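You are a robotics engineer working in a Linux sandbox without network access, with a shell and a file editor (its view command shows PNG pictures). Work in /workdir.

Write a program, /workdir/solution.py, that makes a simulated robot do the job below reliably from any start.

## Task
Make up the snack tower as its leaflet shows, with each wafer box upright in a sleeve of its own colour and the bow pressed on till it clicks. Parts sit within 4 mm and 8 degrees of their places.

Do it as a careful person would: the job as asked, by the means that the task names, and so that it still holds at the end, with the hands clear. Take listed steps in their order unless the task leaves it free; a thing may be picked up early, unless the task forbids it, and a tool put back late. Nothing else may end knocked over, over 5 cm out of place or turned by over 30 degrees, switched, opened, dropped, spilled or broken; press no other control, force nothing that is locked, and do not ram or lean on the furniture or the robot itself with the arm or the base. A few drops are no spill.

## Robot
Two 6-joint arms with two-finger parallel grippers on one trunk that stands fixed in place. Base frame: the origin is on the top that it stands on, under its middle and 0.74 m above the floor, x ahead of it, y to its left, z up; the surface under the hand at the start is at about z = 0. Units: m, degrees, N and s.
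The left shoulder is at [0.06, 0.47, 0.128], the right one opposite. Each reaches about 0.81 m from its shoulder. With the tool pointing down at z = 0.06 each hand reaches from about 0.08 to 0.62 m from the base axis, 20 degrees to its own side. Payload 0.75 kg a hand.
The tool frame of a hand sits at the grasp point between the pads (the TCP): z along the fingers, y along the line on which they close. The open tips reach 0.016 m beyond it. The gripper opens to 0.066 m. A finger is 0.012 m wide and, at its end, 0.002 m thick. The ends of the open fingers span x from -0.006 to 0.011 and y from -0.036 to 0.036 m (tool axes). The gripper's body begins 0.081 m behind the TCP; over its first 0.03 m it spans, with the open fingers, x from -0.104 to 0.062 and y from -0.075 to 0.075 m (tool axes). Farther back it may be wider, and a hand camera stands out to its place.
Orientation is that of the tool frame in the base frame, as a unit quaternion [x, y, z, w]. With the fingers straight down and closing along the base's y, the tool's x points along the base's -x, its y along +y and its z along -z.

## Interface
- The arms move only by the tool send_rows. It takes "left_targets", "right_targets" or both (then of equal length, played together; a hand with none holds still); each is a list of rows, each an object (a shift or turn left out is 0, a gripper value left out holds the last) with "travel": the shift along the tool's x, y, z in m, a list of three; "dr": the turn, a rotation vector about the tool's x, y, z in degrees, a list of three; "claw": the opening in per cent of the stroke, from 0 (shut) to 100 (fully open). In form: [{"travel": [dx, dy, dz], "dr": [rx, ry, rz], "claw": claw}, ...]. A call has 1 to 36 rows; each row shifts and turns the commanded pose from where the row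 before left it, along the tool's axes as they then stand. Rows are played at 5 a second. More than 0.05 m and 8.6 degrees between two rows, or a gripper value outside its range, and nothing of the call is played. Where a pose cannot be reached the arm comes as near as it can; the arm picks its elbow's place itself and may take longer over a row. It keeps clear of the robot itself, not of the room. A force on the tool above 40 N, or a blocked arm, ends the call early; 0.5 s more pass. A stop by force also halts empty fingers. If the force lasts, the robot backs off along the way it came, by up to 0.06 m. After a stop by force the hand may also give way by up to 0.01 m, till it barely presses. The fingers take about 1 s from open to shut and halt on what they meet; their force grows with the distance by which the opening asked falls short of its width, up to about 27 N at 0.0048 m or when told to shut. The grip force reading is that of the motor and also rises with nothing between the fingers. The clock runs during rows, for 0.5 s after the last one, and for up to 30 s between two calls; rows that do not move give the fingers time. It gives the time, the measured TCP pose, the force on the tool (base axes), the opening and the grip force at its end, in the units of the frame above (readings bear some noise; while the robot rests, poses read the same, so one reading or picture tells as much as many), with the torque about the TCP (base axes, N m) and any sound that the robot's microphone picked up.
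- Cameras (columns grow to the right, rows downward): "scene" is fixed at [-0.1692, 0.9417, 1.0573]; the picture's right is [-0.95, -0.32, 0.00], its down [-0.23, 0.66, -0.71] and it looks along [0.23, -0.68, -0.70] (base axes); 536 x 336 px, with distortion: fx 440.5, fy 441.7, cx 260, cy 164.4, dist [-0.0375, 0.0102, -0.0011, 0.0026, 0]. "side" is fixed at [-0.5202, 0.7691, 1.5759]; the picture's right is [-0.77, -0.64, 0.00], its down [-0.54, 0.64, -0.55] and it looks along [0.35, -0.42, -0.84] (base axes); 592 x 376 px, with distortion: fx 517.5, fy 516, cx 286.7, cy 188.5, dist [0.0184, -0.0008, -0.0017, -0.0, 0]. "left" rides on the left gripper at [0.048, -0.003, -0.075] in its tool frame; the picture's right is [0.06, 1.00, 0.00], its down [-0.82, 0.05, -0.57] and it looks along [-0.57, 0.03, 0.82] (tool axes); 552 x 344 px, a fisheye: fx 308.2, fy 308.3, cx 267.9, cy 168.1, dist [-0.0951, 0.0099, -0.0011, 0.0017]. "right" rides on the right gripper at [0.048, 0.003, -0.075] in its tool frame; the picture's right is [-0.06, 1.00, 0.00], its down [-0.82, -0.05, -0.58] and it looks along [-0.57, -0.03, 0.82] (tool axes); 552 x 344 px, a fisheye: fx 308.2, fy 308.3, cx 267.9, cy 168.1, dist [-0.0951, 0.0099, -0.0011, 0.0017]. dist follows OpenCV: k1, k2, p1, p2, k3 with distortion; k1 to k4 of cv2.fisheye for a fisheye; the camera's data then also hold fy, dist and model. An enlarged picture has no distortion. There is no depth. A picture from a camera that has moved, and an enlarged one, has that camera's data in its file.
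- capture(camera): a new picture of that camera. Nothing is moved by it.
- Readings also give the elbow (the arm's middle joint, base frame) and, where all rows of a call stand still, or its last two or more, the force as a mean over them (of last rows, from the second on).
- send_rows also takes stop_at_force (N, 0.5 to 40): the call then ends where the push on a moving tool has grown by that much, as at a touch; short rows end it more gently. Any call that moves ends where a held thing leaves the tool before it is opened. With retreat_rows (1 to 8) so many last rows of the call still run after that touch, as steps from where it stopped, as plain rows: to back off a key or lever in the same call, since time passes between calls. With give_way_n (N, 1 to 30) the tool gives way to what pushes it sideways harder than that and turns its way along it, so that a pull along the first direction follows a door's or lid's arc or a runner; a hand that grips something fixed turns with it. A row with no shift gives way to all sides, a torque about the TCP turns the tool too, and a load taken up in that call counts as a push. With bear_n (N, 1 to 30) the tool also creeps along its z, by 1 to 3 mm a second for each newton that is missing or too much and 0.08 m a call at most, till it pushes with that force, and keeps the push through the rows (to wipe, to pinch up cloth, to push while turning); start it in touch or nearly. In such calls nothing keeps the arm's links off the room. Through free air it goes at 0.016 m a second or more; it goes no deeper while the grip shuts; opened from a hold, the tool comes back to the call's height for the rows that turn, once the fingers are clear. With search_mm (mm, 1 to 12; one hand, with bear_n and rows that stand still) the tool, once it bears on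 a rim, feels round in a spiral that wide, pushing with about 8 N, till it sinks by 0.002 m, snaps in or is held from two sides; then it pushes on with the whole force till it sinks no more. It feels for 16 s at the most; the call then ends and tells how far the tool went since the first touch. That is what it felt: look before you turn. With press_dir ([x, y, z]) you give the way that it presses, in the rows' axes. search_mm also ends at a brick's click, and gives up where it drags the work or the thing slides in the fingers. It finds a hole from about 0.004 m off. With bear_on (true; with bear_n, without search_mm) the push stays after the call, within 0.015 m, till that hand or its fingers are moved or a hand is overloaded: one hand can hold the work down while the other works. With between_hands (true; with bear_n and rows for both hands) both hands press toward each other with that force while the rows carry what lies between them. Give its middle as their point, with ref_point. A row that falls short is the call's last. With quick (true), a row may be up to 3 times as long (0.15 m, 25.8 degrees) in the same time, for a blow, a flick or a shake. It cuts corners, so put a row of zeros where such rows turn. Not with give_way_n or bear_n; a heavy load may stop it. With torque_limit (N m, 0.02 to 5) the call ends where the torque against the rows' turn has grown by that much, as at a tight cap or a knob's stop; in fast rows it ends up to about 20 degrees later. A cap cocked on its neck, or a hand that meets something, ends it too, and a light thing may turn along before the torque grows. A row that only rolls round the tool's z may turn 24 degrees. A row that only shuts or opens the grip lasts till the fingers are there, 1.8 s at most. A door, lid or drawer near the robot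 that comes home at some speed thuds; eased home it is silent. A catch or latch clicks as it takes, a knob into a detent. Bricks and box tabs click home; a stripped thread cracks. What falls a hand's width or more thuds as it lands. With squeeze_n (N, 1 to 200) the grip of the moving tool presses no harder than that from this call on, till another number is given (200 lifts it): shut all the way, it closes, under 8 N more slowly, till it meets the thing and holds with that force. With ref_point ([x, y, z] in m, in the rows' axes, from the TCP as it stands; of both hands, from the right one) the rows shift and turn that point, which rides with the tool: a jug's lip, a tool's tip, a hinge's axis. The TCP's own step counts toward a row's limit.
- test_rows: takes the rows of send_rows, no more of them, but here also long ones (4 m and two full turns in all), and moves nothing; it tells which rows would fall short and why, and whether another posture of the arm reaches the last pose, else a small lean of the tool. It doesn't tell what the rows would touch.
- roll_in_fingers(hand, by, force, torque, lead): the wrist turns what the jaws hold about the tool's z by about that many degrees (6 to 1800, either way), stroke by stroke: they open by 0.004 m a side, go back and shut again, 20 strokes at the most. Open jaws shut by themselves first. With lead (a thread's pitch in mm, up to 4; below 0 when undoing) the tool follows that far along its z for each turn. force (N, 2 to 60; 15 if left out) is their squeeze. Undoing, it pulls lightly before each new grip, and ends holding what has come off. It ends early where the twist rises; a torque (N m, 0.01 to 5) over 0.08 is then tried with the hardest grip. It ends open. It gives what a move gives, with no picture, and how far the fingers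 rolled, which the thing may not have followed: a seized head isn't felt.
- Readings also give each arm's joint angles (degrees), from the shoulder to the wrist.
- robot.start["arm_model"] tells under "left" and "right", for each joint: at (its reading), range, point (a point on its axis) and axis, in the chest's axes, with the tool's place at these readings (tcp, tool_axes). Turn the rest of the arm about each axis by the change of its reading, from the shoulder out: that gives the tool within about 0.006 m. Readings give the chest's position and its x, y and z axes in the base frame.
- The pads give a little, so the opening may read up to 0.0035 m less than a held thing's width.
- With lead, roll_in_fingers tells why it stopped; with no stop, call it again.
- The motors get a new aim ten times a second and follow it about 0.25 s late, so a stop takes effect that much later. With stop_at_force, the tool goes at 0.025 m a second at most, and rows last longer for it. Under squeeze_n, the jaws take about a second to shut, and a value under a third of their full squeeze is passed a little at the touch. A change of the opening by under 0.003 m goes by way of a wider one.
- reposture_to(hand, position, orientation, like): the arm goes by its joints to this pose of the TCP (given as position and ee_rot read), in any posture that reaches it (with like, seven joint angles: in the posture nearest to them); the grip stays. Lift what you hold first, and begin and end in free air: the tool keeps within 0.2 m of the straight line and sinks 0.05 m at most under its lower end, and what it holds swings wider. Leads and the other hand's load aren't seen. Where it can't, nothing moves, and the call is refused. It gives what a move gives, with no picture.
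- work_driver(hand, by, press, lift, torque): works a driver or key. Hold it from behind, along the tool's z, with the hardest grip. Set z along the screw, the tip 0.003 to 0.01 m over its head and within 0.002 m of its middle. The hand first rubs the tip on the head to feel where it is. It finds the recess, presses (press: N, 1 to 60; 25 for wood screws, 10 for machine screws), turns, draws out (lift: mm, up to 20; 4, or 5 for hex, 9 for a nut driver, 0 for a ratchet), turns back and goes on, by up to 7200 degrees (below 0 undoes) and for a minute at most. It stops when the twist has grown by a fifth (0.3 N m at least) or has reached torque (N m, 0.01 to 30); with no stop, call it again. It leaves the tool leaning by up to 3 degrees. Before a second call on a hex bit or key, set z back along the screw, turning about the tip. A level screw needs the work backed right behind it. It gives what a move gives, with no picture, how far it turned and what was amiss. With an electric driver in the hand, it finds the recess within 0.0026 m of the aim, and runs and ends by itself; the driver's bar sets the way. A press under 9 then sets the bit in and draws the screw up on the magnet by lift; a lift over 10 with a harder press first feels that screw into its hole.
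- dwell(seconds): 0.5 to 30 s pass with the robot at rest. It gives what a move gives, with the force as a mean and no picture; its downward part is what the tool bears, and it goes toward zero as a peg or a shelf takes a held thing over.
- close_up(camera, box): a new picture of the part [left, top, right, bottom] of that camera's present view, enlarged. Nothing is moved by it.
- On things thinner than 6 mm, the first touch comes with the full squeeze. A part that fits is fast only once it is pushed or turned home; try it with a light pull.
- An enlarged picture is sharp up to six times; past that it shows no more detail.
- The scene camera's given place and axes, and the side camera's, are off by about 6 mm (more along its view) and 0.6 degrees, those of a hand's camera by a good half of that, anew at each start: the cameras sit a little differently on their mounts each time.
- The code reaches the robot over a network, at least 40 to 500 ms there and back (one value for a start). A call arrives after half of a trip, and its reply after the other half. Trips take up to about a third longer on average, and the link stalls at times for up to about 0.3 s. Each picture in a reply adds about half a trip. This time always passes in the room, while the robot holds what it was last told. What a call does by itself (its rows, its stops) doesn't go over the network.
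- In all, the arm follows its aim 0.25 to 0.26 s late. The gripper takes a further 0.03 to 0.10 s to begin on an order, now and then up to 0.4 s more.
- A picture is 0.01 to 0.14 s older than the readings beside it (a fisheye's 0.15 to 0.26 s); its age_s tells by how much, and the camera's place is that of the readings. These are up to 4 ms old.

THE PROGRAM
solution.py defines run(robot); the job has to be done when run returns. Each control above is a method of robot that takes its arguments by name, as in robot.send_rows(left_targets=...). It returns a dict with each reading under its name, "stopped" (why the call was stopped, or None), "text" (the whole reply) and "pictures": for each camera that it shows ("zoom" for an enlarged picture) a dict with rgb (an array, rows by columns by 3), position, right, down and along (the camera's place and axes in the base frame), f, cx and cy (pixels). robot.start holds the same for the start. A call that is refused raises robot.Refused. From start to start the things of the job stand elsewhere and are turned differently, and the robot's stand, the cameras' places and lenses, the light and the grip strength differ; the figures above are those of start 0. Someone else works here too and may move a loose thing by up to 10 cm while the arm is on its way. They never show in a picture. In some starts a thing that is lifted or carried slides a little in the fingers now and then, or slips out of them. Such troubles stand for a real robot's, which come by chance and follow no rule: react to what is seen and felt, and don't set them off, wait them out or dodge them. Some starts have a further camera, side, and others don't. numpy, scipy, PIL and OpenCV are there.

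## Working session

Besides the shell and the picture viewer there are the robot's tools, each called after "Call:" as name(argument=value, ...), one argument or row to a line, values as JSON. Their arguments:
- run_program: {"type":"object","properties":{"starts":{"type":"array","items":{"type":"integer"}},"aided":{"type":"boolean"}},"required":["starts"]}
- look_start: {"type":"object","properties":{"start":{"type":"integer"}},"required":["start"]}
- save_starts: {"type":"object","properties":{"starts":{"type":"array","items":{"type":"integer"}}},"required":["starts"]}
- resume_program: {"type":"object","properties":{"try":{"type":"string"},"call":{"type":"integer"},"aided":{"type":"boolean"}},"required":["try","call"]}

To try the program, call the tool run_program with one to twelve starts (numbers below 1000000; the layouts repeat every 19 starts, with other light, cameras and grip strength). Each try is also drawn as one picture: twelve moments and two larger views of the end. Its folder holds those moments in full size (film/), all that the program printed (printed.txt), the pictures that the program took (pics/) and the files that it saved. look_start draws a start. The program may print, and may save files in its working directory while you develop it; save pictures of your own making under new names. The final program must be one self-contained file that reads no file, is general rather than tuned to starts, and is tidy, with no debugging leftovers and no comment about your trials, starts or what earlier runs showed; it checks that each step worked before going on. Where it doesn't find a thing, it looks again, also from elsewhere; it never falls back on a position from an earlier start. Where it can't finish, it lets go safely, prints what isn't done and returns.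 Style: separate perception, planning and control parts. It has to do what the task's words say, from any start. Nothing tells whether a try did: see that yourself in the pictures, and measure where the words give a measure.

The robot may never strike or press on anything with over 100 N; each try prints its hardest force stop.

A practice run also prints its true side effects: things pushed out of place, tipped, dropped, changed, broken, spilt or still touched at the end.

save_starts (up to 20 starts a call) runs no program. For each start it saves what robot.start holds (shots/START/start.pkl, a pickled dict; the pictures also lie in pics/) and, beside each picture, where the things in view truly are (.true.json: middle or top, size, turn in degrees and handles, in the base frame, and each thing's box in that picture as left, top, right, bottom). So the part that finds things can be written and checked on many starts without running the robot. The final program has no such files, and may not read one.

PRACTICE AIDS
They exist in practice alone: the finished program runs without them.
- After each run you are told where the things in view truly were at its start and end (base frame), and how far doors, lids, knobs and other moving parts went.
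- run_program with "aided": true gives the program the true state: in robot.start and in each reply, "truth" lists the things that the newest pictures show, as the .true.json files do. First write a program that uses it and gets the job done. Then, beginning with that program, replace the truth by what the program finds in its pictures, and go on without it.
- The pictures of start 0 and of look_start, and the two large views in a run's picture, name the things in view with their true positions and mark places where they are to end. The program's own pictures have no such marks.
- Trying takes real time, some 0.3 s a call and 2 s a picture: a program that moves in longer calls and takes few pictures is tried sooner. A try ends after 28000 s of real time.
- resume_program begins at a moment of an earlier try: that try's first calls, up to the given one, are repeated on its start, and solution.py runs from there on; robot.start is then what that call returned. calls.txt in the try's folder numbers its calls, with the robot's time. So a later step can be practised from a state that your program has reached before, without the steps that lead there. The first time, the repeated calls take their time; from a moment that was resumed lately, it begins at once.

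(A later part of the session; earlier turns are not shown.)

Call:
run_program(
  starts=[4,12],
  aided=true,
)

```text
start 4: the program ran to its end; ended at 1603 s after 720 calls; force stops 0; side effects: none; picture: runs/014_start4/film.png
truly, at the start (base frame, m): tower base middle [0.188, -0.007, 0.073], turned -103.0 degrees; wafer box middle [0.257, 0.269, 0.057], turned -155.0 degrees; wafer box middle [0.351, -0.008, 0.057], turned 99.0 degrees; wafer box middle [0.162, 0.157, 0.057], turned 80.0 degrees; wafer box middle [0.338, 0.22, 0.057], turned 58.0 degrees; wafer box middle [0.396, -0.117, 0.057], turned -154.0 degrees; wafer box middle [0.446, 0.175, 0.057], turned 79.0 degrees; upper tier middle [0.364, -0.26, 0.046], turned -90.0 degrees; sweet tube middle [0.078, -0.18, 0.038], turned 117.0 degrees; sweet tube middle [0.076, -0.269, 0.038], turned -66.0 degrees; sweet tube middle [0.415, -0.066, 0.047], turned -68.0 degrees; sweet tube middle [0.118, -0.359, 0.038], turned -166.0 degrees; ribbon bow middle [0.267, 0.155, 0.033], turned 12.0 degrees; tower kit board middle [0.309, -0.035, 0.011], turned -90.0 degrees; tower leaflet middle [0.579, -0.026, 0.133], turned -91.0 degrees; yellow duster middle [0.365, 0.435, 0.014]
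truly, at the end (base frame, m): tower base middle [0.188, -0.008, 0.073], turned -103.0 degrees; wafer box middle [0.232, 0.039, 0.065], turned -43.0 degrees; wafer box middle [0.25, -0.022, 0.065], turned -103.0 degrees; wafer box middle [0.126, 0.006, 0.065], turned -103.0 degrees; wafer box middle [0.284, 0.371, 0.048], turned -158.0 degrees; wafer box middle [0.207, -0.069, 0.065], turned 17.0 degrees; wafer box middle [0.492, 0.152, 0.043], turned 89.0 degrees; upper tier middle [0.364, -0.26, 0.046], turned -90.0 degrees; sweet tube middle [0.078, -0.18, 0.038], turned 117.0 degrees; sweet tube middle [0.076, -0.269, 0.038], turned -66.0 degrees; sweet tube middle [0.415, -0.066, 0.047], turned -68.0 degrees; sweet tube middle [0.118, -0.359, 0.038], turned -166.0 degrees; ribbon bow middle [0.267, 0.155, 0.033], turned 12.0 degrees; yellow duster middle [0.365, 0.435, 0.013]; red dishcloth middle [0.398, -0.514, 0.019]

start 12: the program ran to its end; ended at 1096 s after 572 calls; force stops 0; side effects: none; picture: runs/014_start12/film.png
truly, at the start (base frame, m): tower base middle [0.192, -0.011, 0.073], turned 19.0 degrees; wafer box middle [0.357, 0.052, 0.057], turned 128.0 degrees; wafer box middle [0.338, 0.269, 0.057], turned 73.0 degrees; wafer box middle [0.451, 0.26, 0.057], turned 80.0 degrees; wafer box middle [0.104, 0.294, 0.048], turned -64.0 degrees; wafer box middle [0.416, -0.009, 0.057], turned -44.0 degrees; wafer box middle [0.24, 0.19, 0.057], turned -13.0 degrees; upper tier middle [0.364, -0.26, 0.046], turned -90.0 degrees; sweet tube middle [0.21, -0.42, 0.038], turned 4.0 degrees; sweet tube middle [0.436, -0.135, 0.047], turned -41.0 degrees; sweet tube middle [0.114, -0.176, 0.038], turned -26.0 degrees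; sweet tube middle [0.197, -0.313, 0.047], turned -18.0 degrees; ribbon bow middle [0.17, 0.353, 0.024], turned 79.0 degrees; red dishcloth middle [0.398, -0.514, 0.019]; yellow duster middle [0.365, 0.435, 0.014]; tower kit board middle [0.309, -0.035, 0.011], turned -90.0 degrees
truly, at the end (base frame, m): tower base middle [0.192, -0.012, 0.073], turned 19.0 degrees; wafer box middle [0.128, 0.0, 0.065], turned 79.0 degrees; wafer box middle [0.149, -0.061, 0.065], turned 139.0 degrees; wafer box middle [0.233, 0.036, 0.065], turned 139.0 degrees; wafer box middle [0.17, 0.048, 0.065], turned 19.0 degrees; wafer box middle [0.212, -0.073, 0.065], turned 19.0 degrees; wafer box middle [0.255, -0.024, 0.065], turned 79.0 degrees; upper tier middle [0.371, -0.231, 0.046], turned -90.0 degrees; sweet tube middle [0.21, -0.42, 0.038], turned 4.0 degrees; sweet tube middle [0.436, -0.135, 0.047], turned -41.0 degrees; sweet tube middle [0.114, -0.176, 0.038], turned -26.0 degrees; sweet tube middle [0.197, -0.313, 0.047], turned -18.0 degrees; ribbon bow middle [0.17, 0.353, 0.024], turned 79.0 degrees; yellow duster middle [0.365, 0.435, 0.014]; red dishcloth middle [0.398, -0.514, 0.019]
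```

```bash
cd /workdir && ls && wc -l src/*.py exp/main.py && cat build.sh
```

```text
__pycache__
build.sh
cal.pkl
calib_tower.py
cols.py
data.py
dev.py
devlib.py
dump.py
eng.py
errm.py
exp
fingerfit.py
found.pkl
pics
runs
shots
sight.pkl
solution.py
src
start0
t_b.py
t_cal.py
t_cal2.py
t_cal3.py
t_col.py
t_ctl.py
t_dims.py
t_find.py
t_plan.py
t_tier.py
tower_fits.pkl
v
vis.py
  123 src/a_geometry.py
  181 src/b_kit.py
   94 src/c_robot.py
  268 src/d_vision.py
  108 src/e_calibration.py
  179 src/f_finding.py
  310 src/g_planning.py
  116 src/h_arm.py
  405 src/i_job.py
   69 exp/main.py
 1853 total
#!/bin/bash
# usage: build.sh [STEPS] [RESUME]  -> solution.py (dev harness)
cd /workdir; cat src/[a-y]_*.py exp/main.py > solution.py; echo "STEPS=${1:-0}; RESUME=${2:-None}" >> solution.py; python3 -m py_compile solution.py && wc -l solution.py
```

```bash
cd /workdir && cat src/i_job.py
```

```text
# ======================================================================
# The job: what is known of the table
# ======================================================================

# Poses from which the left camera looks over its half of the table: x, y, z, yaw and tilt. The right mirrors them.
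SURVEY = [(0.22, 0.17, 0.28, -75, 5), (0.14, 0.14, 0.3, 150, 15), (0.38, 0.14, 0.3, 60, 15), (0.08, 0.2, 0.3, 30, 15),
          (0.08, 0.26, 0.3, 0, 30), (0.14, 0.38, 0.3, -90, 0), (0.44, 0.38, 0.3, -90, 15), (0.44, 0.38, 0.3, 150, 30)]
# Views of the tower base for calibration: elevation, azimuth off the shoulder's direction, and roll.
CALIBRATION = [(70, 0, 80), (62, -55, 0), (55, 0, 0), (62, 55, 0), (70, 0, -80), (76, 0, -150)]
UNSEEN = Shape("whatever may be there", [block(ANY, (1.0, 1.3), 0, 0.14, (0.3, 0)), block(ANY, (0.4, 0.7), 0, 0.28, (0.7, 0))])


@dataclass(eq=False)
class Seat:
    """A part's place on its host; it is entered straight down over the depth."""

    shape: Shape
    host: Thing
    local: np.ndarray
    depth: float
    filled: bool = False

    @property
    def pose(self):
        return self.host.pose @ self.local

    @property
    def rises(self):
        return 0.002, self.depth + HOVER


HOVER = 0.008


def seat_in(socket, shape, host):
    return Seat(shape, host, socket.frame @ pose(UP * (shape.top - socket.half[2])), 2 * socket.half[2])


class World:
    """The tower with its seats, the loose parts and the things around them."""

    def __init__(self):
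        self.base, self.tier = Thing(BASE, np.eye(4)), Thing(TIER, np.eye(4))
        self.steps = [
            [seat_in(sleeve, GREEN_BOX if sleeve.colour == GREEN else ORANGE_BOX, self.base) for sleeve in SLEEVES],
            [Seat(TIER, self.base, pose(UP * POST_TOP), PEG.top - POST_TOP)],
            [Seat(BOW, self.tier, pose(UP * KNOB_TOP), PIN_TOP - KNOB_TOP)],
            [seat_in(ring, TUBE, self.tier) for ring in RINGS],
        ]
        self.seats, self.tier_seat = sum(self.steps, []), self.steps[1][0]
        self.loose, self.around, self.ground = [], [], None
        self.unseen = [Thing(UNSEEN, np.eye(4))]

    @property
    def tower(self):
        placed = [self.tier if seat is self.tier_seat else Thing(seat.shape, seat.pose) for seat in self.seats if seat.filled]
        return [self.base, Thing(PEG, self.base.pose), *placed]

    @property
    def things(self):
        return self.unseen or self.tower + self.around + self.loose

    def missing(self, shape):
        """How many parts of this shape are neither on the tower nor known to lie about."""
        return (sum(seat.shape is shape and not seat.filled for seat in self.seats)
                - sum(thing.shape is shape for thing in self.loose))

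    def shift_tower(self, host, T):
        """Takes a new pose of the base or the tier, and moves the other one along."""
        change = T @ inverse(host.pose)
        self.base.pose, self.tier.pose = change @ self.base.pose, change @ self.tier.pose

    def sight_host(self, host, view, hidden_by=()):
        """The pose of the base or the tier as this view shows it."""
        others = solids_of(thing for thing in self.tower if thing is not host) + list(hidden_by)
        fit = fit_edges(shape_edges(host.shape, others), host.pose, [view], doubt(0.004, 2, 0.003, 0.5), (12, 8, 5, 3, 2),
                        levelled(host.pose))
        if fit.quality < 0.36 or fit.samples < 40:
            raise Trouble(f"the {host.shape.name} does not show where it was")
        return fit.pose

    def find_tower(self, views):
        """Finds the tower as built so far, which may have been moved."""
        parts = [thing.shape.moved(inverse(self.base.pose) @ thing.pose) for thing in self.tower if thing.shape is not PEG]
        whole = Shape("tower", [solid for part in parts for solid in part.solids],
                      [solid for part in parts for solid in part.solids if solid.colour not in (GOLD, WOOD)])
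        x, y, yaw = *self.base.pose[:2, 3], heading(self.base.pose[:, 0])
        views, T = nearest_views(views, self.base.middle), levelled(self.base.pose)
        if match(whole, T, views) < 0.45:
            near = np.arange(-0.12, 0.121, 0.015)
            T = best_of(whole, level_poses(x + near, y + near, T[2, 3], yaw + np.radians([-40, -20, 0, 20, 40])), views[:4])
            T = climb(whole, T, views, doubt(0.008, 8, 0, 0))[0]
        self.shift_tower(self.base, fit_edges(shape_edges(whole), T, views, doubt(0.005, 4, 0.002, 0.2)).pose)

    def take_stock(self, views):
        """Brings all that is known up to date with views of the whole table."""
        self.find_tower(views)
        for seat in self.seats:
            seat.filled = seat.filled and match(seat.shape, seat.pose, nearest_views(views, seat.pose[:3, 3])) > -0.2
        for view in views:
            view.explain(solids_of(self.tower))
        board, leaflet = find_board(views, self.base), find_leaflet(views)
        self.around = [Thing(BOARD, board.pose)] + [Thing(LEAFLET, leaflet.pose)] * (leaflet.quality > 0.35)
        kept = [confirm(thing, nearest_views(views, thing.middle), self.things) for thing in self.loose]
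        self.loose, self.unseen = [thing for thing in kept if thing], []
        for view in views:
            view.explain(solids_of(self.loose))
        for shape in GRIPS:
            self.loose += find_parts(shape, self.missing(shape), views, self.things)
        self.ground = level_ground(views, self.around[0], [thing for thing in self.loose if not thing.lying])


# ======================================================================
# The job: the steps
# ======================================================================

SQUEEZE = {GREEN_BOX: 12, ORANGE_BOX: 12, TUBE: 12, TIER: 20, BOW: 15}


class Job:
    def __init__(self, robot):
        self.world = World()
        self.arms = {side: Arm(robot, side) for side in SIDES}
        self.parked, self.random = set(), np.random.default_rng(0)

    # ---- Moving about

    def other(self, arm):
        return next(other for other in self.arms.values() if other is not arm)

    def room(self, arm):
        return Room(solids_of(self.world.things) + self.other(arm).solids)

    def go(self, arm, goal, load=None):
        path = route(arm.side, arm.joints, goal, self.room(arm), arm.opening, load)
        if path is None:
            raise Trouble(f"the {arm.side} arm finds no free way")
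        self.parked.discard(arm.side)
        arm.follow(path)

    def park(self, arm):
        if arm.side not in self.parked:
            rest = pose([0.25, 0.45 * SIDES[arm.side], 0.3], pointing_down())
            self.go(arm, rest)
            self.parked.add(arm.side)

    def shots_from(self, arm, poses):
        """A shot from each of the poses that the arm can get to."""
        shots = []
        for T in poses:
            q = joints_for(arm.side, T)
            if within_limits(q) and self.room(arm).clearance(arm.side, q, arm.opening) > 0.015:
                self.go(arm, T)
                shots.append(arm.shoot())
        return shots

    def views_of(self, arm, points, distances, elevations, count, hidden_by=()):
        """Moves the arm's camera round some points, and yields a view from each place."""
        eyes, target = [], points.mean(0)
        for _ in range(count):
            room = Room(self.room(arm).solids + list(hidden_by))
            T = viewpoint(arm.side, arm.joints, arm.eye.mount, target, points, room, distances, elevations, eyes, arm.opening)
            if T is None:
                raise Trouble(f"the {arm.side} camera finds no place to look from")
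            self.go(arm, T)
            eyes.append(apply(T, arm.eye.mount[:3, 3]))
            yield arm.look()

    # ---- Looking over the table

    def survey_poses(self, side, wander=0.0):
        for x, y, z, yaw, tilt in SURVEY + self.random.normal(size=(len(SURVEY), 5)) * [0.03, 0.03, 0, 50, 6] * wander:
            yield pose([x, y * SIDES[side], z], pointing_down(yaw * SIDES[side] * DEG, tilt * DEG))

    def get_ready(self):
        """Calibrates both arms on the tower base and finds all parts."""
        self.clear_hands()
        near, wide = {}, {}
        for side, arm in self.arms.items():
            first, *rest = self.survey_poses(side)
            near[side] = self.shots_from(arm, [first])
            arm.eye.gains = white_balance([shot.picture for shot in near[side]])
            target = search_base(arm.eye.view(near[side][0]))[:3, 3] + UP * 0.03
            facing = heading(target - shoulder(side))
            near[side] += self.shots_from(arm, [
                sighting_pose(arm.eye.mount, target, 0.29, elevation, facing + azimuth * SIDES[side], roll * SIDES[side])
                for elevation, azimuth, roll in np.radians(CALIBRATION)])
            wide[side] = self.shots_from(arm, rest)
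            self.park(arm)
        base = calibrate({side: arm.eye for side, arm in self.arms.items()}, near)
        views = [arm.eye.view(shot) for side, arm in self.arms.items() for shot in near[side][::2] + wide[side]]
        self.world.base.pose = peg_turn(base, nearest_views(views, base[:3, 3] + UP * POST_TOP))
        self.world.take_stock(views)

    def survey(self):
        """Looks over the whole table again, from somewhat other places than before."""
        self.clear_hands()
        views = []
        for side, arm in self.arms.items():
            views += map(arm.eye.view, self.shots_from(arm, self.survey_poses(side, 1.0)))
            self.park(arm)
        self.world.take_stock(views)

    def clear_hands(self):
        for arm in self.arms.values():
            self.park(arm)
            arm.synchronise(arm.read)
            arm.set_fingers(STROKE)

    def inspect(self, thing):
        """Looks at a lying part from close by, for its exact pose and for which end is up."""
        arm = min(self.arms.values(), key=lambda arm: norm(thing.middle - shoulder(arm.side)))
        self.park(self.other(arm))
        top = apply(thing.pose, thing.shape.points)
        views, balance = [], 0.0
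        for view in self.views_of(arm, top[top[:, 2] > thing.middle[2]] + UP * 0.012, (0.17, 0.21, 0.25), (50, 65), 4):
            views.append(view)
            if len(views) > 1:
                seen = confirm(thing, views, self.world.things)
                if seen is None:
                    raise Trouble(f"the {thing.shape.name} does not show where it was")
                thing.pose, balance = seen.pose, 1.0 if thing.shape is BOW else print_balance(seen, views)
                if abs(balance) > 0.25:
                    break
        thing.pose, thing.inspected = thing.pose @ pose(R=rot_x(np.pi * (balance < 0))), True

    # ---- Taking and putting down

    def take(self, arm, move):
        """Checks from above that the thing is still there, grips it and lifts it. False if it needs a new plan."""
        thing, grip = move.thing, move.grip
        self.park(self.other(arm))
        self.go(arm, raised(arm.side, move.start @ grip.tool, (move.start @ grip.tool)[2, 3] + 0.05))
        arm.set_fingers(grip.opening)
        seen = confirm(replace(thing, pose=move.start), [arm.look()], [t for t in self.world.things if t is not thing])
        if seen is None:
            raise Trouble(f"the {thing.shape.name} does not show where it was")
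        change, thing.pose, move.start = step_between(move.start, seen.pose), seen.pose, seen.pose
        if norm(change[:3]) > 0.01 or norm(change[3:]) > 15 * DEG:
            return False
        goal = seen.pose @ grip.tool
        arm.settle(shifted(goal, UP * 0.028), PAD, 0.002)
        if arm.lower(goal, 0.012) > 0.006:
            arm.rise(0.04)
            raise Trouble(f"the fingers were held up above the {thing.shape.name}")
        arm.settle(goal, PAD, 0.0015, tries=2)
        arm.set_fingers(0, squeeze_n=SQUEEZE[thing.shape])
        if not holds(arm, grip):
            self.let_go(arm, grip)
            raise Trouble(f"the fingers did not close on the {thing.shape.name}")
        self.world.loose.remove(thing)
        return True

    def let_go(self, arm, grip):
        arm.set_fingers(max(grip.release, arm.opening + 0.008))
        arm.rise(0.045)

    def gauge(self, arm, load, view):
        """Measures with the arm's own camera how the part sits in its fingers."""
        if not holds(arm, load.grip):
            raise Trouble(f"the {load.shape.name} slipped out of the fingers")
        fit = find_held(load.shape, load.slip, [view.moved(inverse(view.tool))])
        if fit.quality > 0.3:
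            load.slip = fit.pose

    def put_down(self, arm, load, place):
        """Sets the held part on the ground, and gives the pose that it has there."""
        self.go(arm, shifted(load.tool_for(place), UP * 0.025), load.points)
        self.gauge(arm, load, arm.look())
        arm.settle(shifted(load.tool_for(place), UP * 0.012), tolerance=0.002)
        arm.lower(load.tool_for(place), 0.004, beyond=0.0015)
        self.let_go(arm, load.grip)

    def line_up(self, arm, load, seat, goal):
        """Measures the held part against its host; gives the tool pose that seats it."""
        relative = inverse(seat.host.pose) @ goal
        view, held = arm.look(), load.shape.at(arm.tool @ load.slip)
        self.gauge(arm, load, view)
        if seat.shape in (TIER, BOW):
            points = apply(arm.tool @ load.slip, load.shape.corners)
            points = points[points[:, 2] < points[:, 2].min() + 0.01] - UP * 0.004
            views = []
            for view in self.views_of(self.other(arm), points, (0.2, 0.24, 0.28), (18, 28, 38), 2):
                seen = self.world.sight_host(seat.host, view, held + arm.solids)
                views.append(view.moved(inverse(arm.tool) @ seat.host.pose @ inverse(seen)))
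            load.slip = find_held(load.shape, load.slip, views, loose=True).pose
        else:
            self.world.shift_tower(seat.host, self.world.sight_host(seat.host, view, load.shape.at(arm.tool @ load.slip)))
        return seat.host.pose @ relative

    def insert(self, arm, load, seat, goal):
        """Lowers the held part into its seat; a part that is held up is lifted, measured again and tried anew."""
        height = seat.depth + HOVER
        self.go(arm, shifted(load.tool_for(goal), UP * (height + 0.004)), load.points)
        for _ in range(4):
            goal = self.line_up(arm, load, seat, goal)
            tool, tip = load.tool_for(goal), load.foot
            if norm((apply(arm.tool, tip) - apply(tool, tip))[:2]) > 0.006:
                arm.settle(shifted(tool, UP * height), tip, 0.002)
                continue
            arm.settle(shifted(tool, UP * height), tip)
            left = arm.lower(tool, 0.004, beyond=0.002)
            if left < 0.004:
                return goal
            arm.rise(height - left + 0.002)
        raise Trouble(f"the {seat.shape.name} does not go into its place")

    def check_seated(self, arm, seat, goal):
        view, thing = arm.look(), Thing(seat.shape, goal)
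        if seat.shape is not TIER:
            relative = inverse(seat.host.pose) @ goal
            self.world.shift_tower(seat.host, self.world.sight_host(seat.host, view, thing.solids))
            thing.pose = seat.host.pose @ relative
        fit = refit(thing, [view], self.world.tower, doubt(0.004, 4), (10, 6, 3, 2))
        miss = step_between(thing.pose, fit.pose)
        if fit.quality < 0.3 or norm(miss[:3]) > 0.005 or norm(miss[3:]) > 7 * DEG:
            raise Trouble(f"the {seat.shape.name} does not sit in its place")
        seat.filled = True
        if seat.shape is TIER:
            self.world.tier.pose = fit.pose

    def carry_out(self, move, seat):
        arm, thing = self.arms[move.side], move.thing
        if not self.take(arm, move):
            return
        load = Load(move.grip, thing.shape, inverse(arm.tool) @ move.start @ move.grip.tool)
        try:
            arm.rise(0.03)
            self.gauge(arm, load, arm.look())
            if seat:
                goal = self.insert(arm, load, seat, move.goal)
            else:
                self.put_down(arm, load, move.goal)
                self.world.loose.append(Thing(thing.shape, move.goal, True))
        except Trouble:
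            if holds(arm, move.grip):
                self.put_down(arm, load, move.start)
            raise
        if seat:
            self.let_go(arm, move.grip)
            self.check_seated(arm, seat, goal)

    # ---- Deciding what to do next

    def next_move(self, seats):
        """The next move toward filling these seats, and the seat if that move ends in one."""
        world = self.world
        parts = [thing for thing in world.loose if any(seat.shape is thing.shape for seat in seats)]
        places = {shape: [seat.pose for seat in seats if seat.shape is shape] for shape in GRIPS}
        rises = seats[0].rises
        for least in (0.0, -0.003):
            moves = [plan_fitting([thing], places[thing.shape], rises, world.things, least) for thing in parts]
            if any(moves):
                move = min(filter(None, moves), key=lambda move: move.cost)
                return move, min(seats, key=lambda seat: norm((seat.pose - move.goal)[:3, 3]))
            for thing in parts:
                if thing.lying and not thing.inspected:
                    self.inspect(thing)
                move = plan_standing(thing, places[thing.shape], rises, world.things, world.ground, least)
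                if thing.lying and not move:
                    move = plan_laying(thing, world.things, world.ground, least)
                if move:
                    return move, None
        raise Trouble(f"no way is found to bring a {seats[0].shape.name} to its place")

    def run(self):
        troubles = 0
        while troubles < 8:
            seats = next(filter(None, ([seat for seat in step if not seat.filled] for step in self.world.steps)), None)
            if seats is None:
                break
            try:
                self.carry_out(*self.next_move(seats))
            except Trouble as trouble:
                print(f"Looking again: {trouble}.")
                troubles += 1
                self.survey()
        self.clear_hands()


class Load:
    """A part in the fingers: its shape in the tool's axes as planned, and how it has shifted from there."""

    def __init__(self, grip, shape, slip):
        self.grip, self.shape = grip, shape.moved(inverse(grip.tool))
        self.sole = apply(inverse(grip.tool), UP * shape.bottom)
        step = step_between(np.eye(4), slip)
        self.slip = nudged(np.eye(4), step * [1, 0, 1, 0, 1, 0])

    @property
    def points(self):
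        return apply(self.slip, np.concatenate([self.shape.corners, self.shape.points]))

    @property
    def foot(self):
        return apply(self.slip, self.sole)

    def tool_for(self, place):
        return place @ self.grip.tool @ inverse(self.slip)


def holds(arm, grip):
    return -0.006 < arm.opening - grip.width < 0.004
```

```bash
cd /workdir && cat src/a_geometry.py src/b_kit.py src/c_robot.py
```

```text
import copy
import itertools
from dataclasses import dataclass, replace
from functools import cached_property

import cv2
import numpy as np
from scipy import ndimage
from scipy.optimize import least_squares
from scipy.sparse.csgraph import dijkstra
from scipy.spatial.distance import cdist
from scipy.spatial.transform import Rotation

# ======================================================================
# Geometry helpers
# ======================================================================

DEG = np.pi / 180
UP = np.array([0.0, 0.0, 1.0])


def rot_x(a):
    c, s = np.cos(a), np.sin(a)
    return np.array([[1, 0, 0], [0, c, -s], [0, s, c]])


def rot_y(a):
    c, s = np.cos(a), np.sin(a)
    return np.array([[c, 0, s], [0, 1, 0], [-s, 0, c]])


def rot_z(a):
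    c, s = np.cos(a), np.sin(a)
    return np.array([[c, -s, 0], [s, c, 0], [0, 0, 1]])


def rot_exp(vector):
    return cv2.Rodrigues(np.array(vector, float))[0]


def rot_log(R):
    return Rotation.from_matrix(R).as_rotvec()


def pose(p=(0, 0, 0), R=None):
    T = np.eye(4)
    T[:3, 3] = p
    if R is not None:
        T[:3, :3] = R
    return T


def inverse(T):
    return pose(-T[:3, :3].T @ T[:3, 3], T[:3, :3].T)


def apply(T, points):
    return np.asarray(points) @ T[:3, :3].T + T[:3, 3]


def nudged(T, step):
    """T shifted by step[:3] and turned about its own origin by step[3:], in the outer axes."""
    return pose(T[:3, 3] + step[:3], rot_exp(step[3:]) @ T[:3, :3])


def shifted(T, shift):
    return pose(T[:3, 3] + shift, T[:3, :3])


def levelled(T):
    return pose(T[:3, 3], rot_z(heading(T[:, 0])))


def step_between(A, B):
    return np.r_[B[:3, 3] - A[:3, 3], rot_log(B[:3, :3] @ A[:3, :3].T)]


def unit(v):
    v = np.asarray(v, float)
    return v / (np.linalg.norm(v, axis=-1, keepdims=True) + 1e-12)


def norm(v):
    return float(np.linalg.norm(v))


def heading(v):
    return float(np.arctan2(v[1], v[0]))


def wrapped(angle, period=2 * np.pi):
    return (angle + period / 2) % period - period / 2


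def grid(*axes):
    return np.stack(np.meshgrid(*axes, indexing="ij"), -1).reshape(-1, len(axes))


def spread_over(half, spacing):
    """Middles of equal cells that cover -half to half."""
    count = max(2, round(2 * half / spacing))
    return half * ((2 * np.arange(count) + 1) / count - 1)


def joined(pieces):
    return [np.concatenate(column) for column in zip(*pieces)]


def densified(polygon, count):
    return np.concatenate([np.linspace(a, b, count, endpoint=False) for a, b in zip(polygon, np.roll(polygon, -1, 0))])


def segment(a, b):
    """Sample points along a straight line, with its direction at each."""
    a, b = np.array(a, float), np.array(b, float)
    count = int(np.clip(norm(b - a) / 0.004, 1, 16))
    return a + np.outer((np.arange(count) + 0.5) / count, b - a), np.tile(unit(b - a), (count, 1))


def circle(radius, height):
    """Sample points along a level circle, with its direction at each."""
    a = np.linspace(0, 2 * np.pi, int(np.clip(radius / 0.0007, 12, 72)), endpoint=False)
    return np.c_[radius * np.cos(a), radius * np.sin(a), 0 * a + height], np.c_[-np.sin(a), np.cos(a), 0 * a]


# ======================================================================
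# Models: the parts of the kit
# ======================================================================

GREEN, ORANGE, PURPLE, RED, PINK, GOLD, WOOD, BLACK, GREY, ANY = range(10)


@dataclass
class Solid:
    """A block or a cylinder of one colour; with a wall it is an open sleeve or ring."""

    colour: int
    frame: np.ndarray
    half: np.ndarray
    round: bool = False
    wall: float = 0.0

    def moved(self, T):
        return replace(self, frame=T @ self.frame)

    @property
    def corners(self):
        """Points round the lower and then round the upper face."""
        a = np.arange(16) * np.pi / 8
        ring = np.c_[np.cos(a), np.sin(a)] if self.round else [(1, 1), (-1, 1), (-1, -1), (1, -1)]
        return apply(self.frame, [(x, y, z) for z in (-1, 1) for x, y in ring] * self.half)

    def hit(self, eye, rays):
        """How far each ray runs before it meets the solid (inf where it misses)."""
        origin, rays = apply(inverse(self.frame), eye), rays @ self.frame[:3, :3] + 1e-12
        middle, spread = -origin[2] / rays[:, 2], self.half[2] / np.abs(rays[:, 2])
        enter, leave = self._crossing(origin, rays, self.half)
        enter, leave = np.maximum(enter, middle - spread), np.minimum(leave, middle + spread)
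        if self.wall:
            hole_enter, hole_leave = self._crossing(origin, rays, self.half - self.wall)
            enter = np.where((hole_enter < enter) & (enter < hole_leave), hole_leave, enter)
        return np.where((0 < enter) & (enter < leave), enter, np.inf)

    def _crossing(self, origin, rays, half):
        if self.round:
            a, b = (rays[:, :2] ** 2).sum(1), rays[:, :2] @ origin[:2]
            square = b * b - a * (origin[:2] @ origin[:2] - half[0] ** 2)
            root = np.sign(square) * np.sqrt(np.abs(square))
            return (-b - root) / a, (-b + root) / a
        middle, spread = -origin[:2] / rays[:, :2], half[:2] / np.abs(rays[:, :2])
        return (middle - spread).max(1), (middle + spread).min(1)

    def distance(self, points):
        """Signed distance of points from the solid, its hole taken as filled."""
        local = np.abs(apply(inverse(self.frame), points))
        if self.round:
            local = np.stack([np.hypot(local[..., 0], local[..., 1]), 0 * local[..., 1], local[..., 2]], -1)
        excess = local - self.half * [1, 1e3 if self.round else 1, 1]
        return np.linalg.norm(np.maximum(excess, 0), axis=-1) + np.minimum(excess.max(-1), 0)

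    def edges(self, eye):
        """Points along the edges and the outline as seen from the eye, with the edges' directions."""
        x, y, z = self.half
        levels = [(0, z), (0, -z)] + ([(self.wall, z)] if self.wall else [])
        if self.round:
            origin = apply(inverse(self.frame), eye)
            turn = np.arccos(min(0.9, x / (np.hypot(*origin[:2]) + 1e-9)))
            uprights = [(x * np.cos(a), x * np.sin(a)) for a in heading(origin) + np.array([-turn, turn])]
            pieces = [circle(x - inset, level) for inset, level in levels]
        else:
            signs = np.array([(1, 1), (-1, 1), (-1, -1), (1, -1), (1, 1)])
            uprights = signs[:4] * (x, y)
            pieces = [segment([*a * (x - inset, y - inset), level], [*b * (x - inset, y - inset), level])
                      for inset, level in levels for a, b in zip(signs, signs[1:])]
        pieces += [segment([*at, -z], [*at, z]) for at in uprights]
        points, directions = joined(pieces)
        return apply(self.frame, points), directions @ self.frame[:3, :3].T

    def patches(self):
        """Points spread over the outer faces, each with its outward normal scaled by its area."""
        spacing = min(0.025, np.sqrt(np.prod(np.sort(self.half)[1:])) / 2.6)
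        ticks = [spread_over(h, spacing) for h in self.half]
        pieces = []
        for axis, sign in itertools.product([2] if self.round else range(3), (-1, 1)):
            face = grid(*[[sign * self.half[i]] if i == axis else ticks[i] for i in range(3)])
            area = 4 * self.half.prod() / self.half[axis] / len(face)
            if self.round:
                face = face[np.hypot(face[:, 0], face[:, 1]) < self.half[0]]
            if axis < 2 or not self.wall:
                pieces.append((face, np.tile(sign * area * np.eye(3)[axis], (len(face), 1))))
        if self.round:
            angle, height = grid(np.arange(12) * 30 * DEG, ticks[2]).T
            outward = np.c_[np.cos(angle), np.sin(angle), 0 * angle]
            area = 4 * np.pi * self.half[0] * self.half[2] / len(angle)
            pieces.append((outward * self.half[0] + np.outer(height, UP), outward * area))
        points, normals = joined(pieces)
        return apply(self.frame, points), normals @ self.frame[:3, :3].T


def block(colour, size, bottom, top, at=(0, 0), yaw=0.0, wall=0.0):
    half = np.array([*size, top - bottom]) / 2
    return Solid(colour, pose([*at, (bottom + top) / 2], rot_z(yaw)), half, False, wall)


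def cylinder(colour, diameter, bottom, top, at=(0, 0), wall=0.0):
    return replace(block(colour, (diameter, diameter), bottom, top, at, wall=wall), round=True)


def cast(solids, eye, rays):
    """Distance and colour of what each ray meets first."""
    distances = np.array([solid.hit(eye, rays) for solid in solids])
    colours = np.array([solid.colour for solid in solids])[distances.argmin(0)]
    nearest = distances.min(0)
    return nearest, np.where(np.isfinite(nearest), colours, ANY)


class Shape:
    """A rigid body made of solids.

    marks are the solids whose colour gives it away, rests the orientations in which it can lie on the table,
    and period the turn about its own z after which it looks the same (0 for a round thing).
    """

    def __init__(self, name, solids, marks=None, rests=(), period=2 * np.pi):
        self.name, self.solids, self.period = name, solids, period
        self.rests, self.colour = [np.eye(3), *rests], solids[0].colour
        self.corners = np.concatenate([solid.corners for solid in solids])
        self.bottom, self.top = self.corners[:, 2].min(), self.corners[:, 2].max()
        patches = [(*s.patches(), s.colour) for s in marks or solids]
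        self.points, self.normals, self.colours = joined([(p, n, np.full(len(p), c)) for p, n, c in patches])

    def at(self, T):
        return [solid.moved(T) for solid in self.solids]

    def moved(self, T):
        """The same body, described in other axes."""
        other = copy.copy(self)
        other.solids, other.corners = self.at(T), apply(T, self.corners)
        other.points, other.normals = apply(T, self.points), self.normals @ T[:3, :3].T
        return other

    def resting(self, R, xy, ground):
        """The pose with the orientation R whose lowest point touches the ground."""
        return pose([*xy, ground - (self.corners @ R[2]).min()], R)


def around(radius, angle):
    return radius * np.cos(angle), radius * np.sin(angle)


BOARD_TOP = 0.009
DISC = 0.006
SLEEVE_TOP = DISC + 0.0257
POST_TOP = DISC + 0.1023
SLEEVES = [block((ORANGE, GREEN)[k % 2], (0.0235, 0.0518), DISC, SLEEVE_TOP, around(0.0644, a), a, 0.0027)
           for k, a in enumerate((30 + 60 * np.arange(6)) * DEG)]
POST = cylinder(PINK, 0.054, DISC, POST_TOP)
BASE = Shape("tower base", [cylinder(GOLD, 0.196, 0, DISC), POST, *SLEEVES], [POST, *SLEEVES])
PEG = Shape("peg", [block(WOOD, (0.0196, 0.0196), POST_TOP, 0.119), block(WOOD, (0.013, 0.013), 0.119, 0.127)])

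RING_TOP, KNOB_TOP, PIN_TOP = DISC + 0.020, DISC + 0.057, 0.073
RINGS = [cylinder(PINK, 0.0299, DISC, RING_TOP, around(0.047, a), 0.0023) for a in (45 + 90 * np.arange(4)) * DEG]
KNOB = block(PINK, (0.0278, 0.0278), DISC, KNOB_TOP)
TIER = Shape("upper tier", [KNOB, *RINGS, cylinder(GOLD, 0.156, 0, DISC), cylinder(WOOD, 0.007, KNOB_TOP, PIN_TOP)],
             [KNOB, *RINGS], period=90 * DEG)

GREEN_BOX, ORANGE_BOX = (Shape(f"{name} box", [block(colour, (0.016, 0.044), -0.0475, 0.0475)], None,
                               [rot_y(90 * DEG), rot_x(90 * DEG)], np.pi)
                         for name, colour in (("green", GREEN), ("orange", ORANGE)))
TUBE = Shape("tube", [cylinder(PURPLE, 0.022, -0.038, 0.038)], None, [rot_y(90 * DEG)], 0)
BOW = Shape("bow", [cylinder(RED, 0.038, 0.024, 0.038), cylinder(RED, 0.026, 0.038, 0.046), cylinder(RED, 0.019, 0, 0.024)],
            None, [rot_y(70 * DEG)], 0)

PLANK = block(WOOD, (0.3, 0.64), 0, BOARD_TOP)
HOLDERS = ([block(WOOD, (0.029, 0.057), BOARD_TOP, 0.021, at, wall=0.005) for at in grid([-0.089, 0, 0.089], [0.19, 0.275])]
           + [cylinder(WOOD, 0.035, BOARD_TOP, 0.021, (-0.109 + 0.032 * (k % 2), -0.152 - 0.047 * k), 0.005)
              for k in range(4)])
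BOARD = Shape("board", [PLANK, *HOLDERS], [PLANK])

CARD = pose(R=rot_y(-62 * DEG))
DRAWINGS = [solid.moved(CARD) for solid in (cylinder(GOLD, 0.104, 0, 0.0005, (0.068, -0.124)),
                                            block(ORANGE, (0.04, 0.03), 0, 0.0005, (0.046, 0.044)),
                                            block(GREEN, (0.04, 0.02), 0, 0.0005, (0.045, 0.011)))]
LEAFLET = Shape("leaflet", [block(ANY, (0.3, 0.42), -0.17, 0, (0.15, 0)).moved(CARD), DRAWINGS[0]], DRAWINGS)


# ======================================================================
# Models: the robot
# ======================================================================

SIDES = {"left": 1, "right": -1}
UPPER_ARM, FOREARM, HAND = np.hypot(0.3, 0.06), 0.3, 0.2
ELBOW_BEND = np.arctan2(0.06, 0.3)
LOWEST = np.radians([-165, -98, 30, -165, 14, -165])
HIGHEST = np.radians([165, 66, 170, 165, 120, 165])
STROKE = 0.066

# Outline of one finger as its hand's camera sees it, from the inner base round the tip (y from the pad).
FINGER_OUTLINE = np.array([[-22.65, 6.15, -45], [-0.6, 0.1, 16], [9.7, 0.15, 16], [17.35, 19.95, -25],
                           [25, 30, -42], [22, 34, -62], [-20, 34, -66], [-24, 6, -62]]) / 1000


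def shoulder(side):
    return np.array([0.06, 0.47 * SIDES[side], 0.128])


def arm_points(side, q):
    """Elbow, wrist and tool orientation at the joint angles q."""
    turned = rot_z(q[0])
    forearm = turned @ rot_y(q[1] + q[2])
    elbow = shoulder(side) + turned @ rot_y(q[1] + ELBOW_BEND)[:, 2] * UPPER_ARM
    return elbow, elbow + forearm[:, 2] * FOREARM, forearm @ rot_z(q[3]) @ rot_y(q[4]) @ rot_z(q[5])


def tool_pose(side, q):
    _, wrist, R = arm_points(side, q)
    return pose(wrist + R[:, 2] * HAND, R)


def joints_for(side, T):
    """Joint angles for a tool pose, elbow up; a pose out of reach gives the stretched arm."""
    wrist = T[:3, 3] - T[:3, 2] * HAND - shoulder(side)
    bend = np.arccos(np.clip((wrist @ wrist - UPPER_ARM ** 2 - FOREARM ** 2) / (2 * UPPER_ARM * FOREARM), -1, 1))
    lean = (np.arctan2(np.hypot(*wrist[:2]), wrist[2])
            - np.arctan2(FOREARM * np.sin(bend), UPPER_ARM + FOREARM * np.cos(bend)))
    M = (rot_z(heading(wrist)) @ rot_y(lean + bend)).T @ T[:3, :3]
    return np.array([heading(wrist), lean - ELBOW_BEND, bend + ELBOW_BEND, np.arctan2(M[1, 2], M[0, 2]),
                     np.arccos(np.clip(M[2, 2], -1, 1)), np.arctan2(M[2, 1], -M[2, 0])])


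def within_limits(q):
    return bool(np.all((LOWEST < q) & (q < HIGHEST)))


def pointing_down(yaw=0.0, tilt=0.0):
    """Fingers down and the camera looking along yaw; a negative tilt swings the fingertips that way."""
    return rot_z(yaw) @ np.diag([-1.0, 1.0, -1.0]) @ rot_y(tilt)


def finger_outlines(opening):
    return [(FINGER_OUTLINE + [0, opening / 2, 0]) * [1, sign, 1] for sign in (1, -1)]


def finger_points(opening):
    """Points on the outside of both fingers."""
    z = np.array([16, 10, 3, -5, -14, -24, -35, -45, -60])
    far, near = np.maximum(-0.6 - 0.361 * (16 - z), -24), 9.7 + 0.186 * (16 - z)
    thickness = np.interp(-z, [-16, 3, 25, 45], [2, 12, 20, 30])
    one = np.concatenate([np.c_[far + u * (near - far), v * thickness, z] for u, v in grid([0, 0.5, 1], [0, 1])]) / 1000
    return np.concatenate([(one + [0, opening / 2, 0]) * [1, sign, 1] for sign in (1, -1)])


def spanning(x, y, z):
    """A black block from its extents in millimetres."""
    low, high = np.array([x, y, z]).T / 1000
    return Solid(BLACK, pose((low + high) / 2), (high - low) / 2)


def lattice(solid, spacing):
    """Points all over the surface of a block."""
    points = grid(*[np.linspace(-1, 1, int(2 * half / spacing) + 2) for half in solid.half])
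    return apply(solid.frame, points[np.abs(points).max(1) == 1] * solid.half)


HAND_BLOCKS = [spanning((-20, 18), (-75, 75), (-88, -64)), spanning((-39, 62), (-23, 23), (-92, -69)),
               spanning((-113, -39), (-23, 23), (-134, -92)), spanning((-39, 25), (-35, 35), (-230, -90))]
HAND_POINTS = np.concatenate([lattice(solid, 0.028) for solid in HAND_BLOCKS])
ROBOT_STAND = [cylinder(BLACK, 0.09, 0, 0.06), cylinder(BLACK, 0.05, 0, 0.8)] + [
    cylinder(BLACK, diameter, 0, height, shoulder(side)[:2])
    for side in SIDES for diameter, height in ((0.2, 0.015), (0.12, 0.16))]


def arm_solids(side, q, opening):
    """The hand, the fingers and the forearm as obstacles."""
    fingers = [spanning((-12, 16), sorted([sign * 500 * opening, sign * (500 * opening + 16)]), (-64, 16)) for sign in (1, -1)]
    elbow, wrist, _ = arm_points(side, q)
    forearm = cylinder(BLACK, 0.08, 0, FOREARM).moved(pose(elbow, rot_z(q[0]) @ rot_y(q[1] + q[2])))
    return [solid.moved(tool_pose(side, q)) for solid in HAND_BLOCKS + fingers] + [forearm]
```

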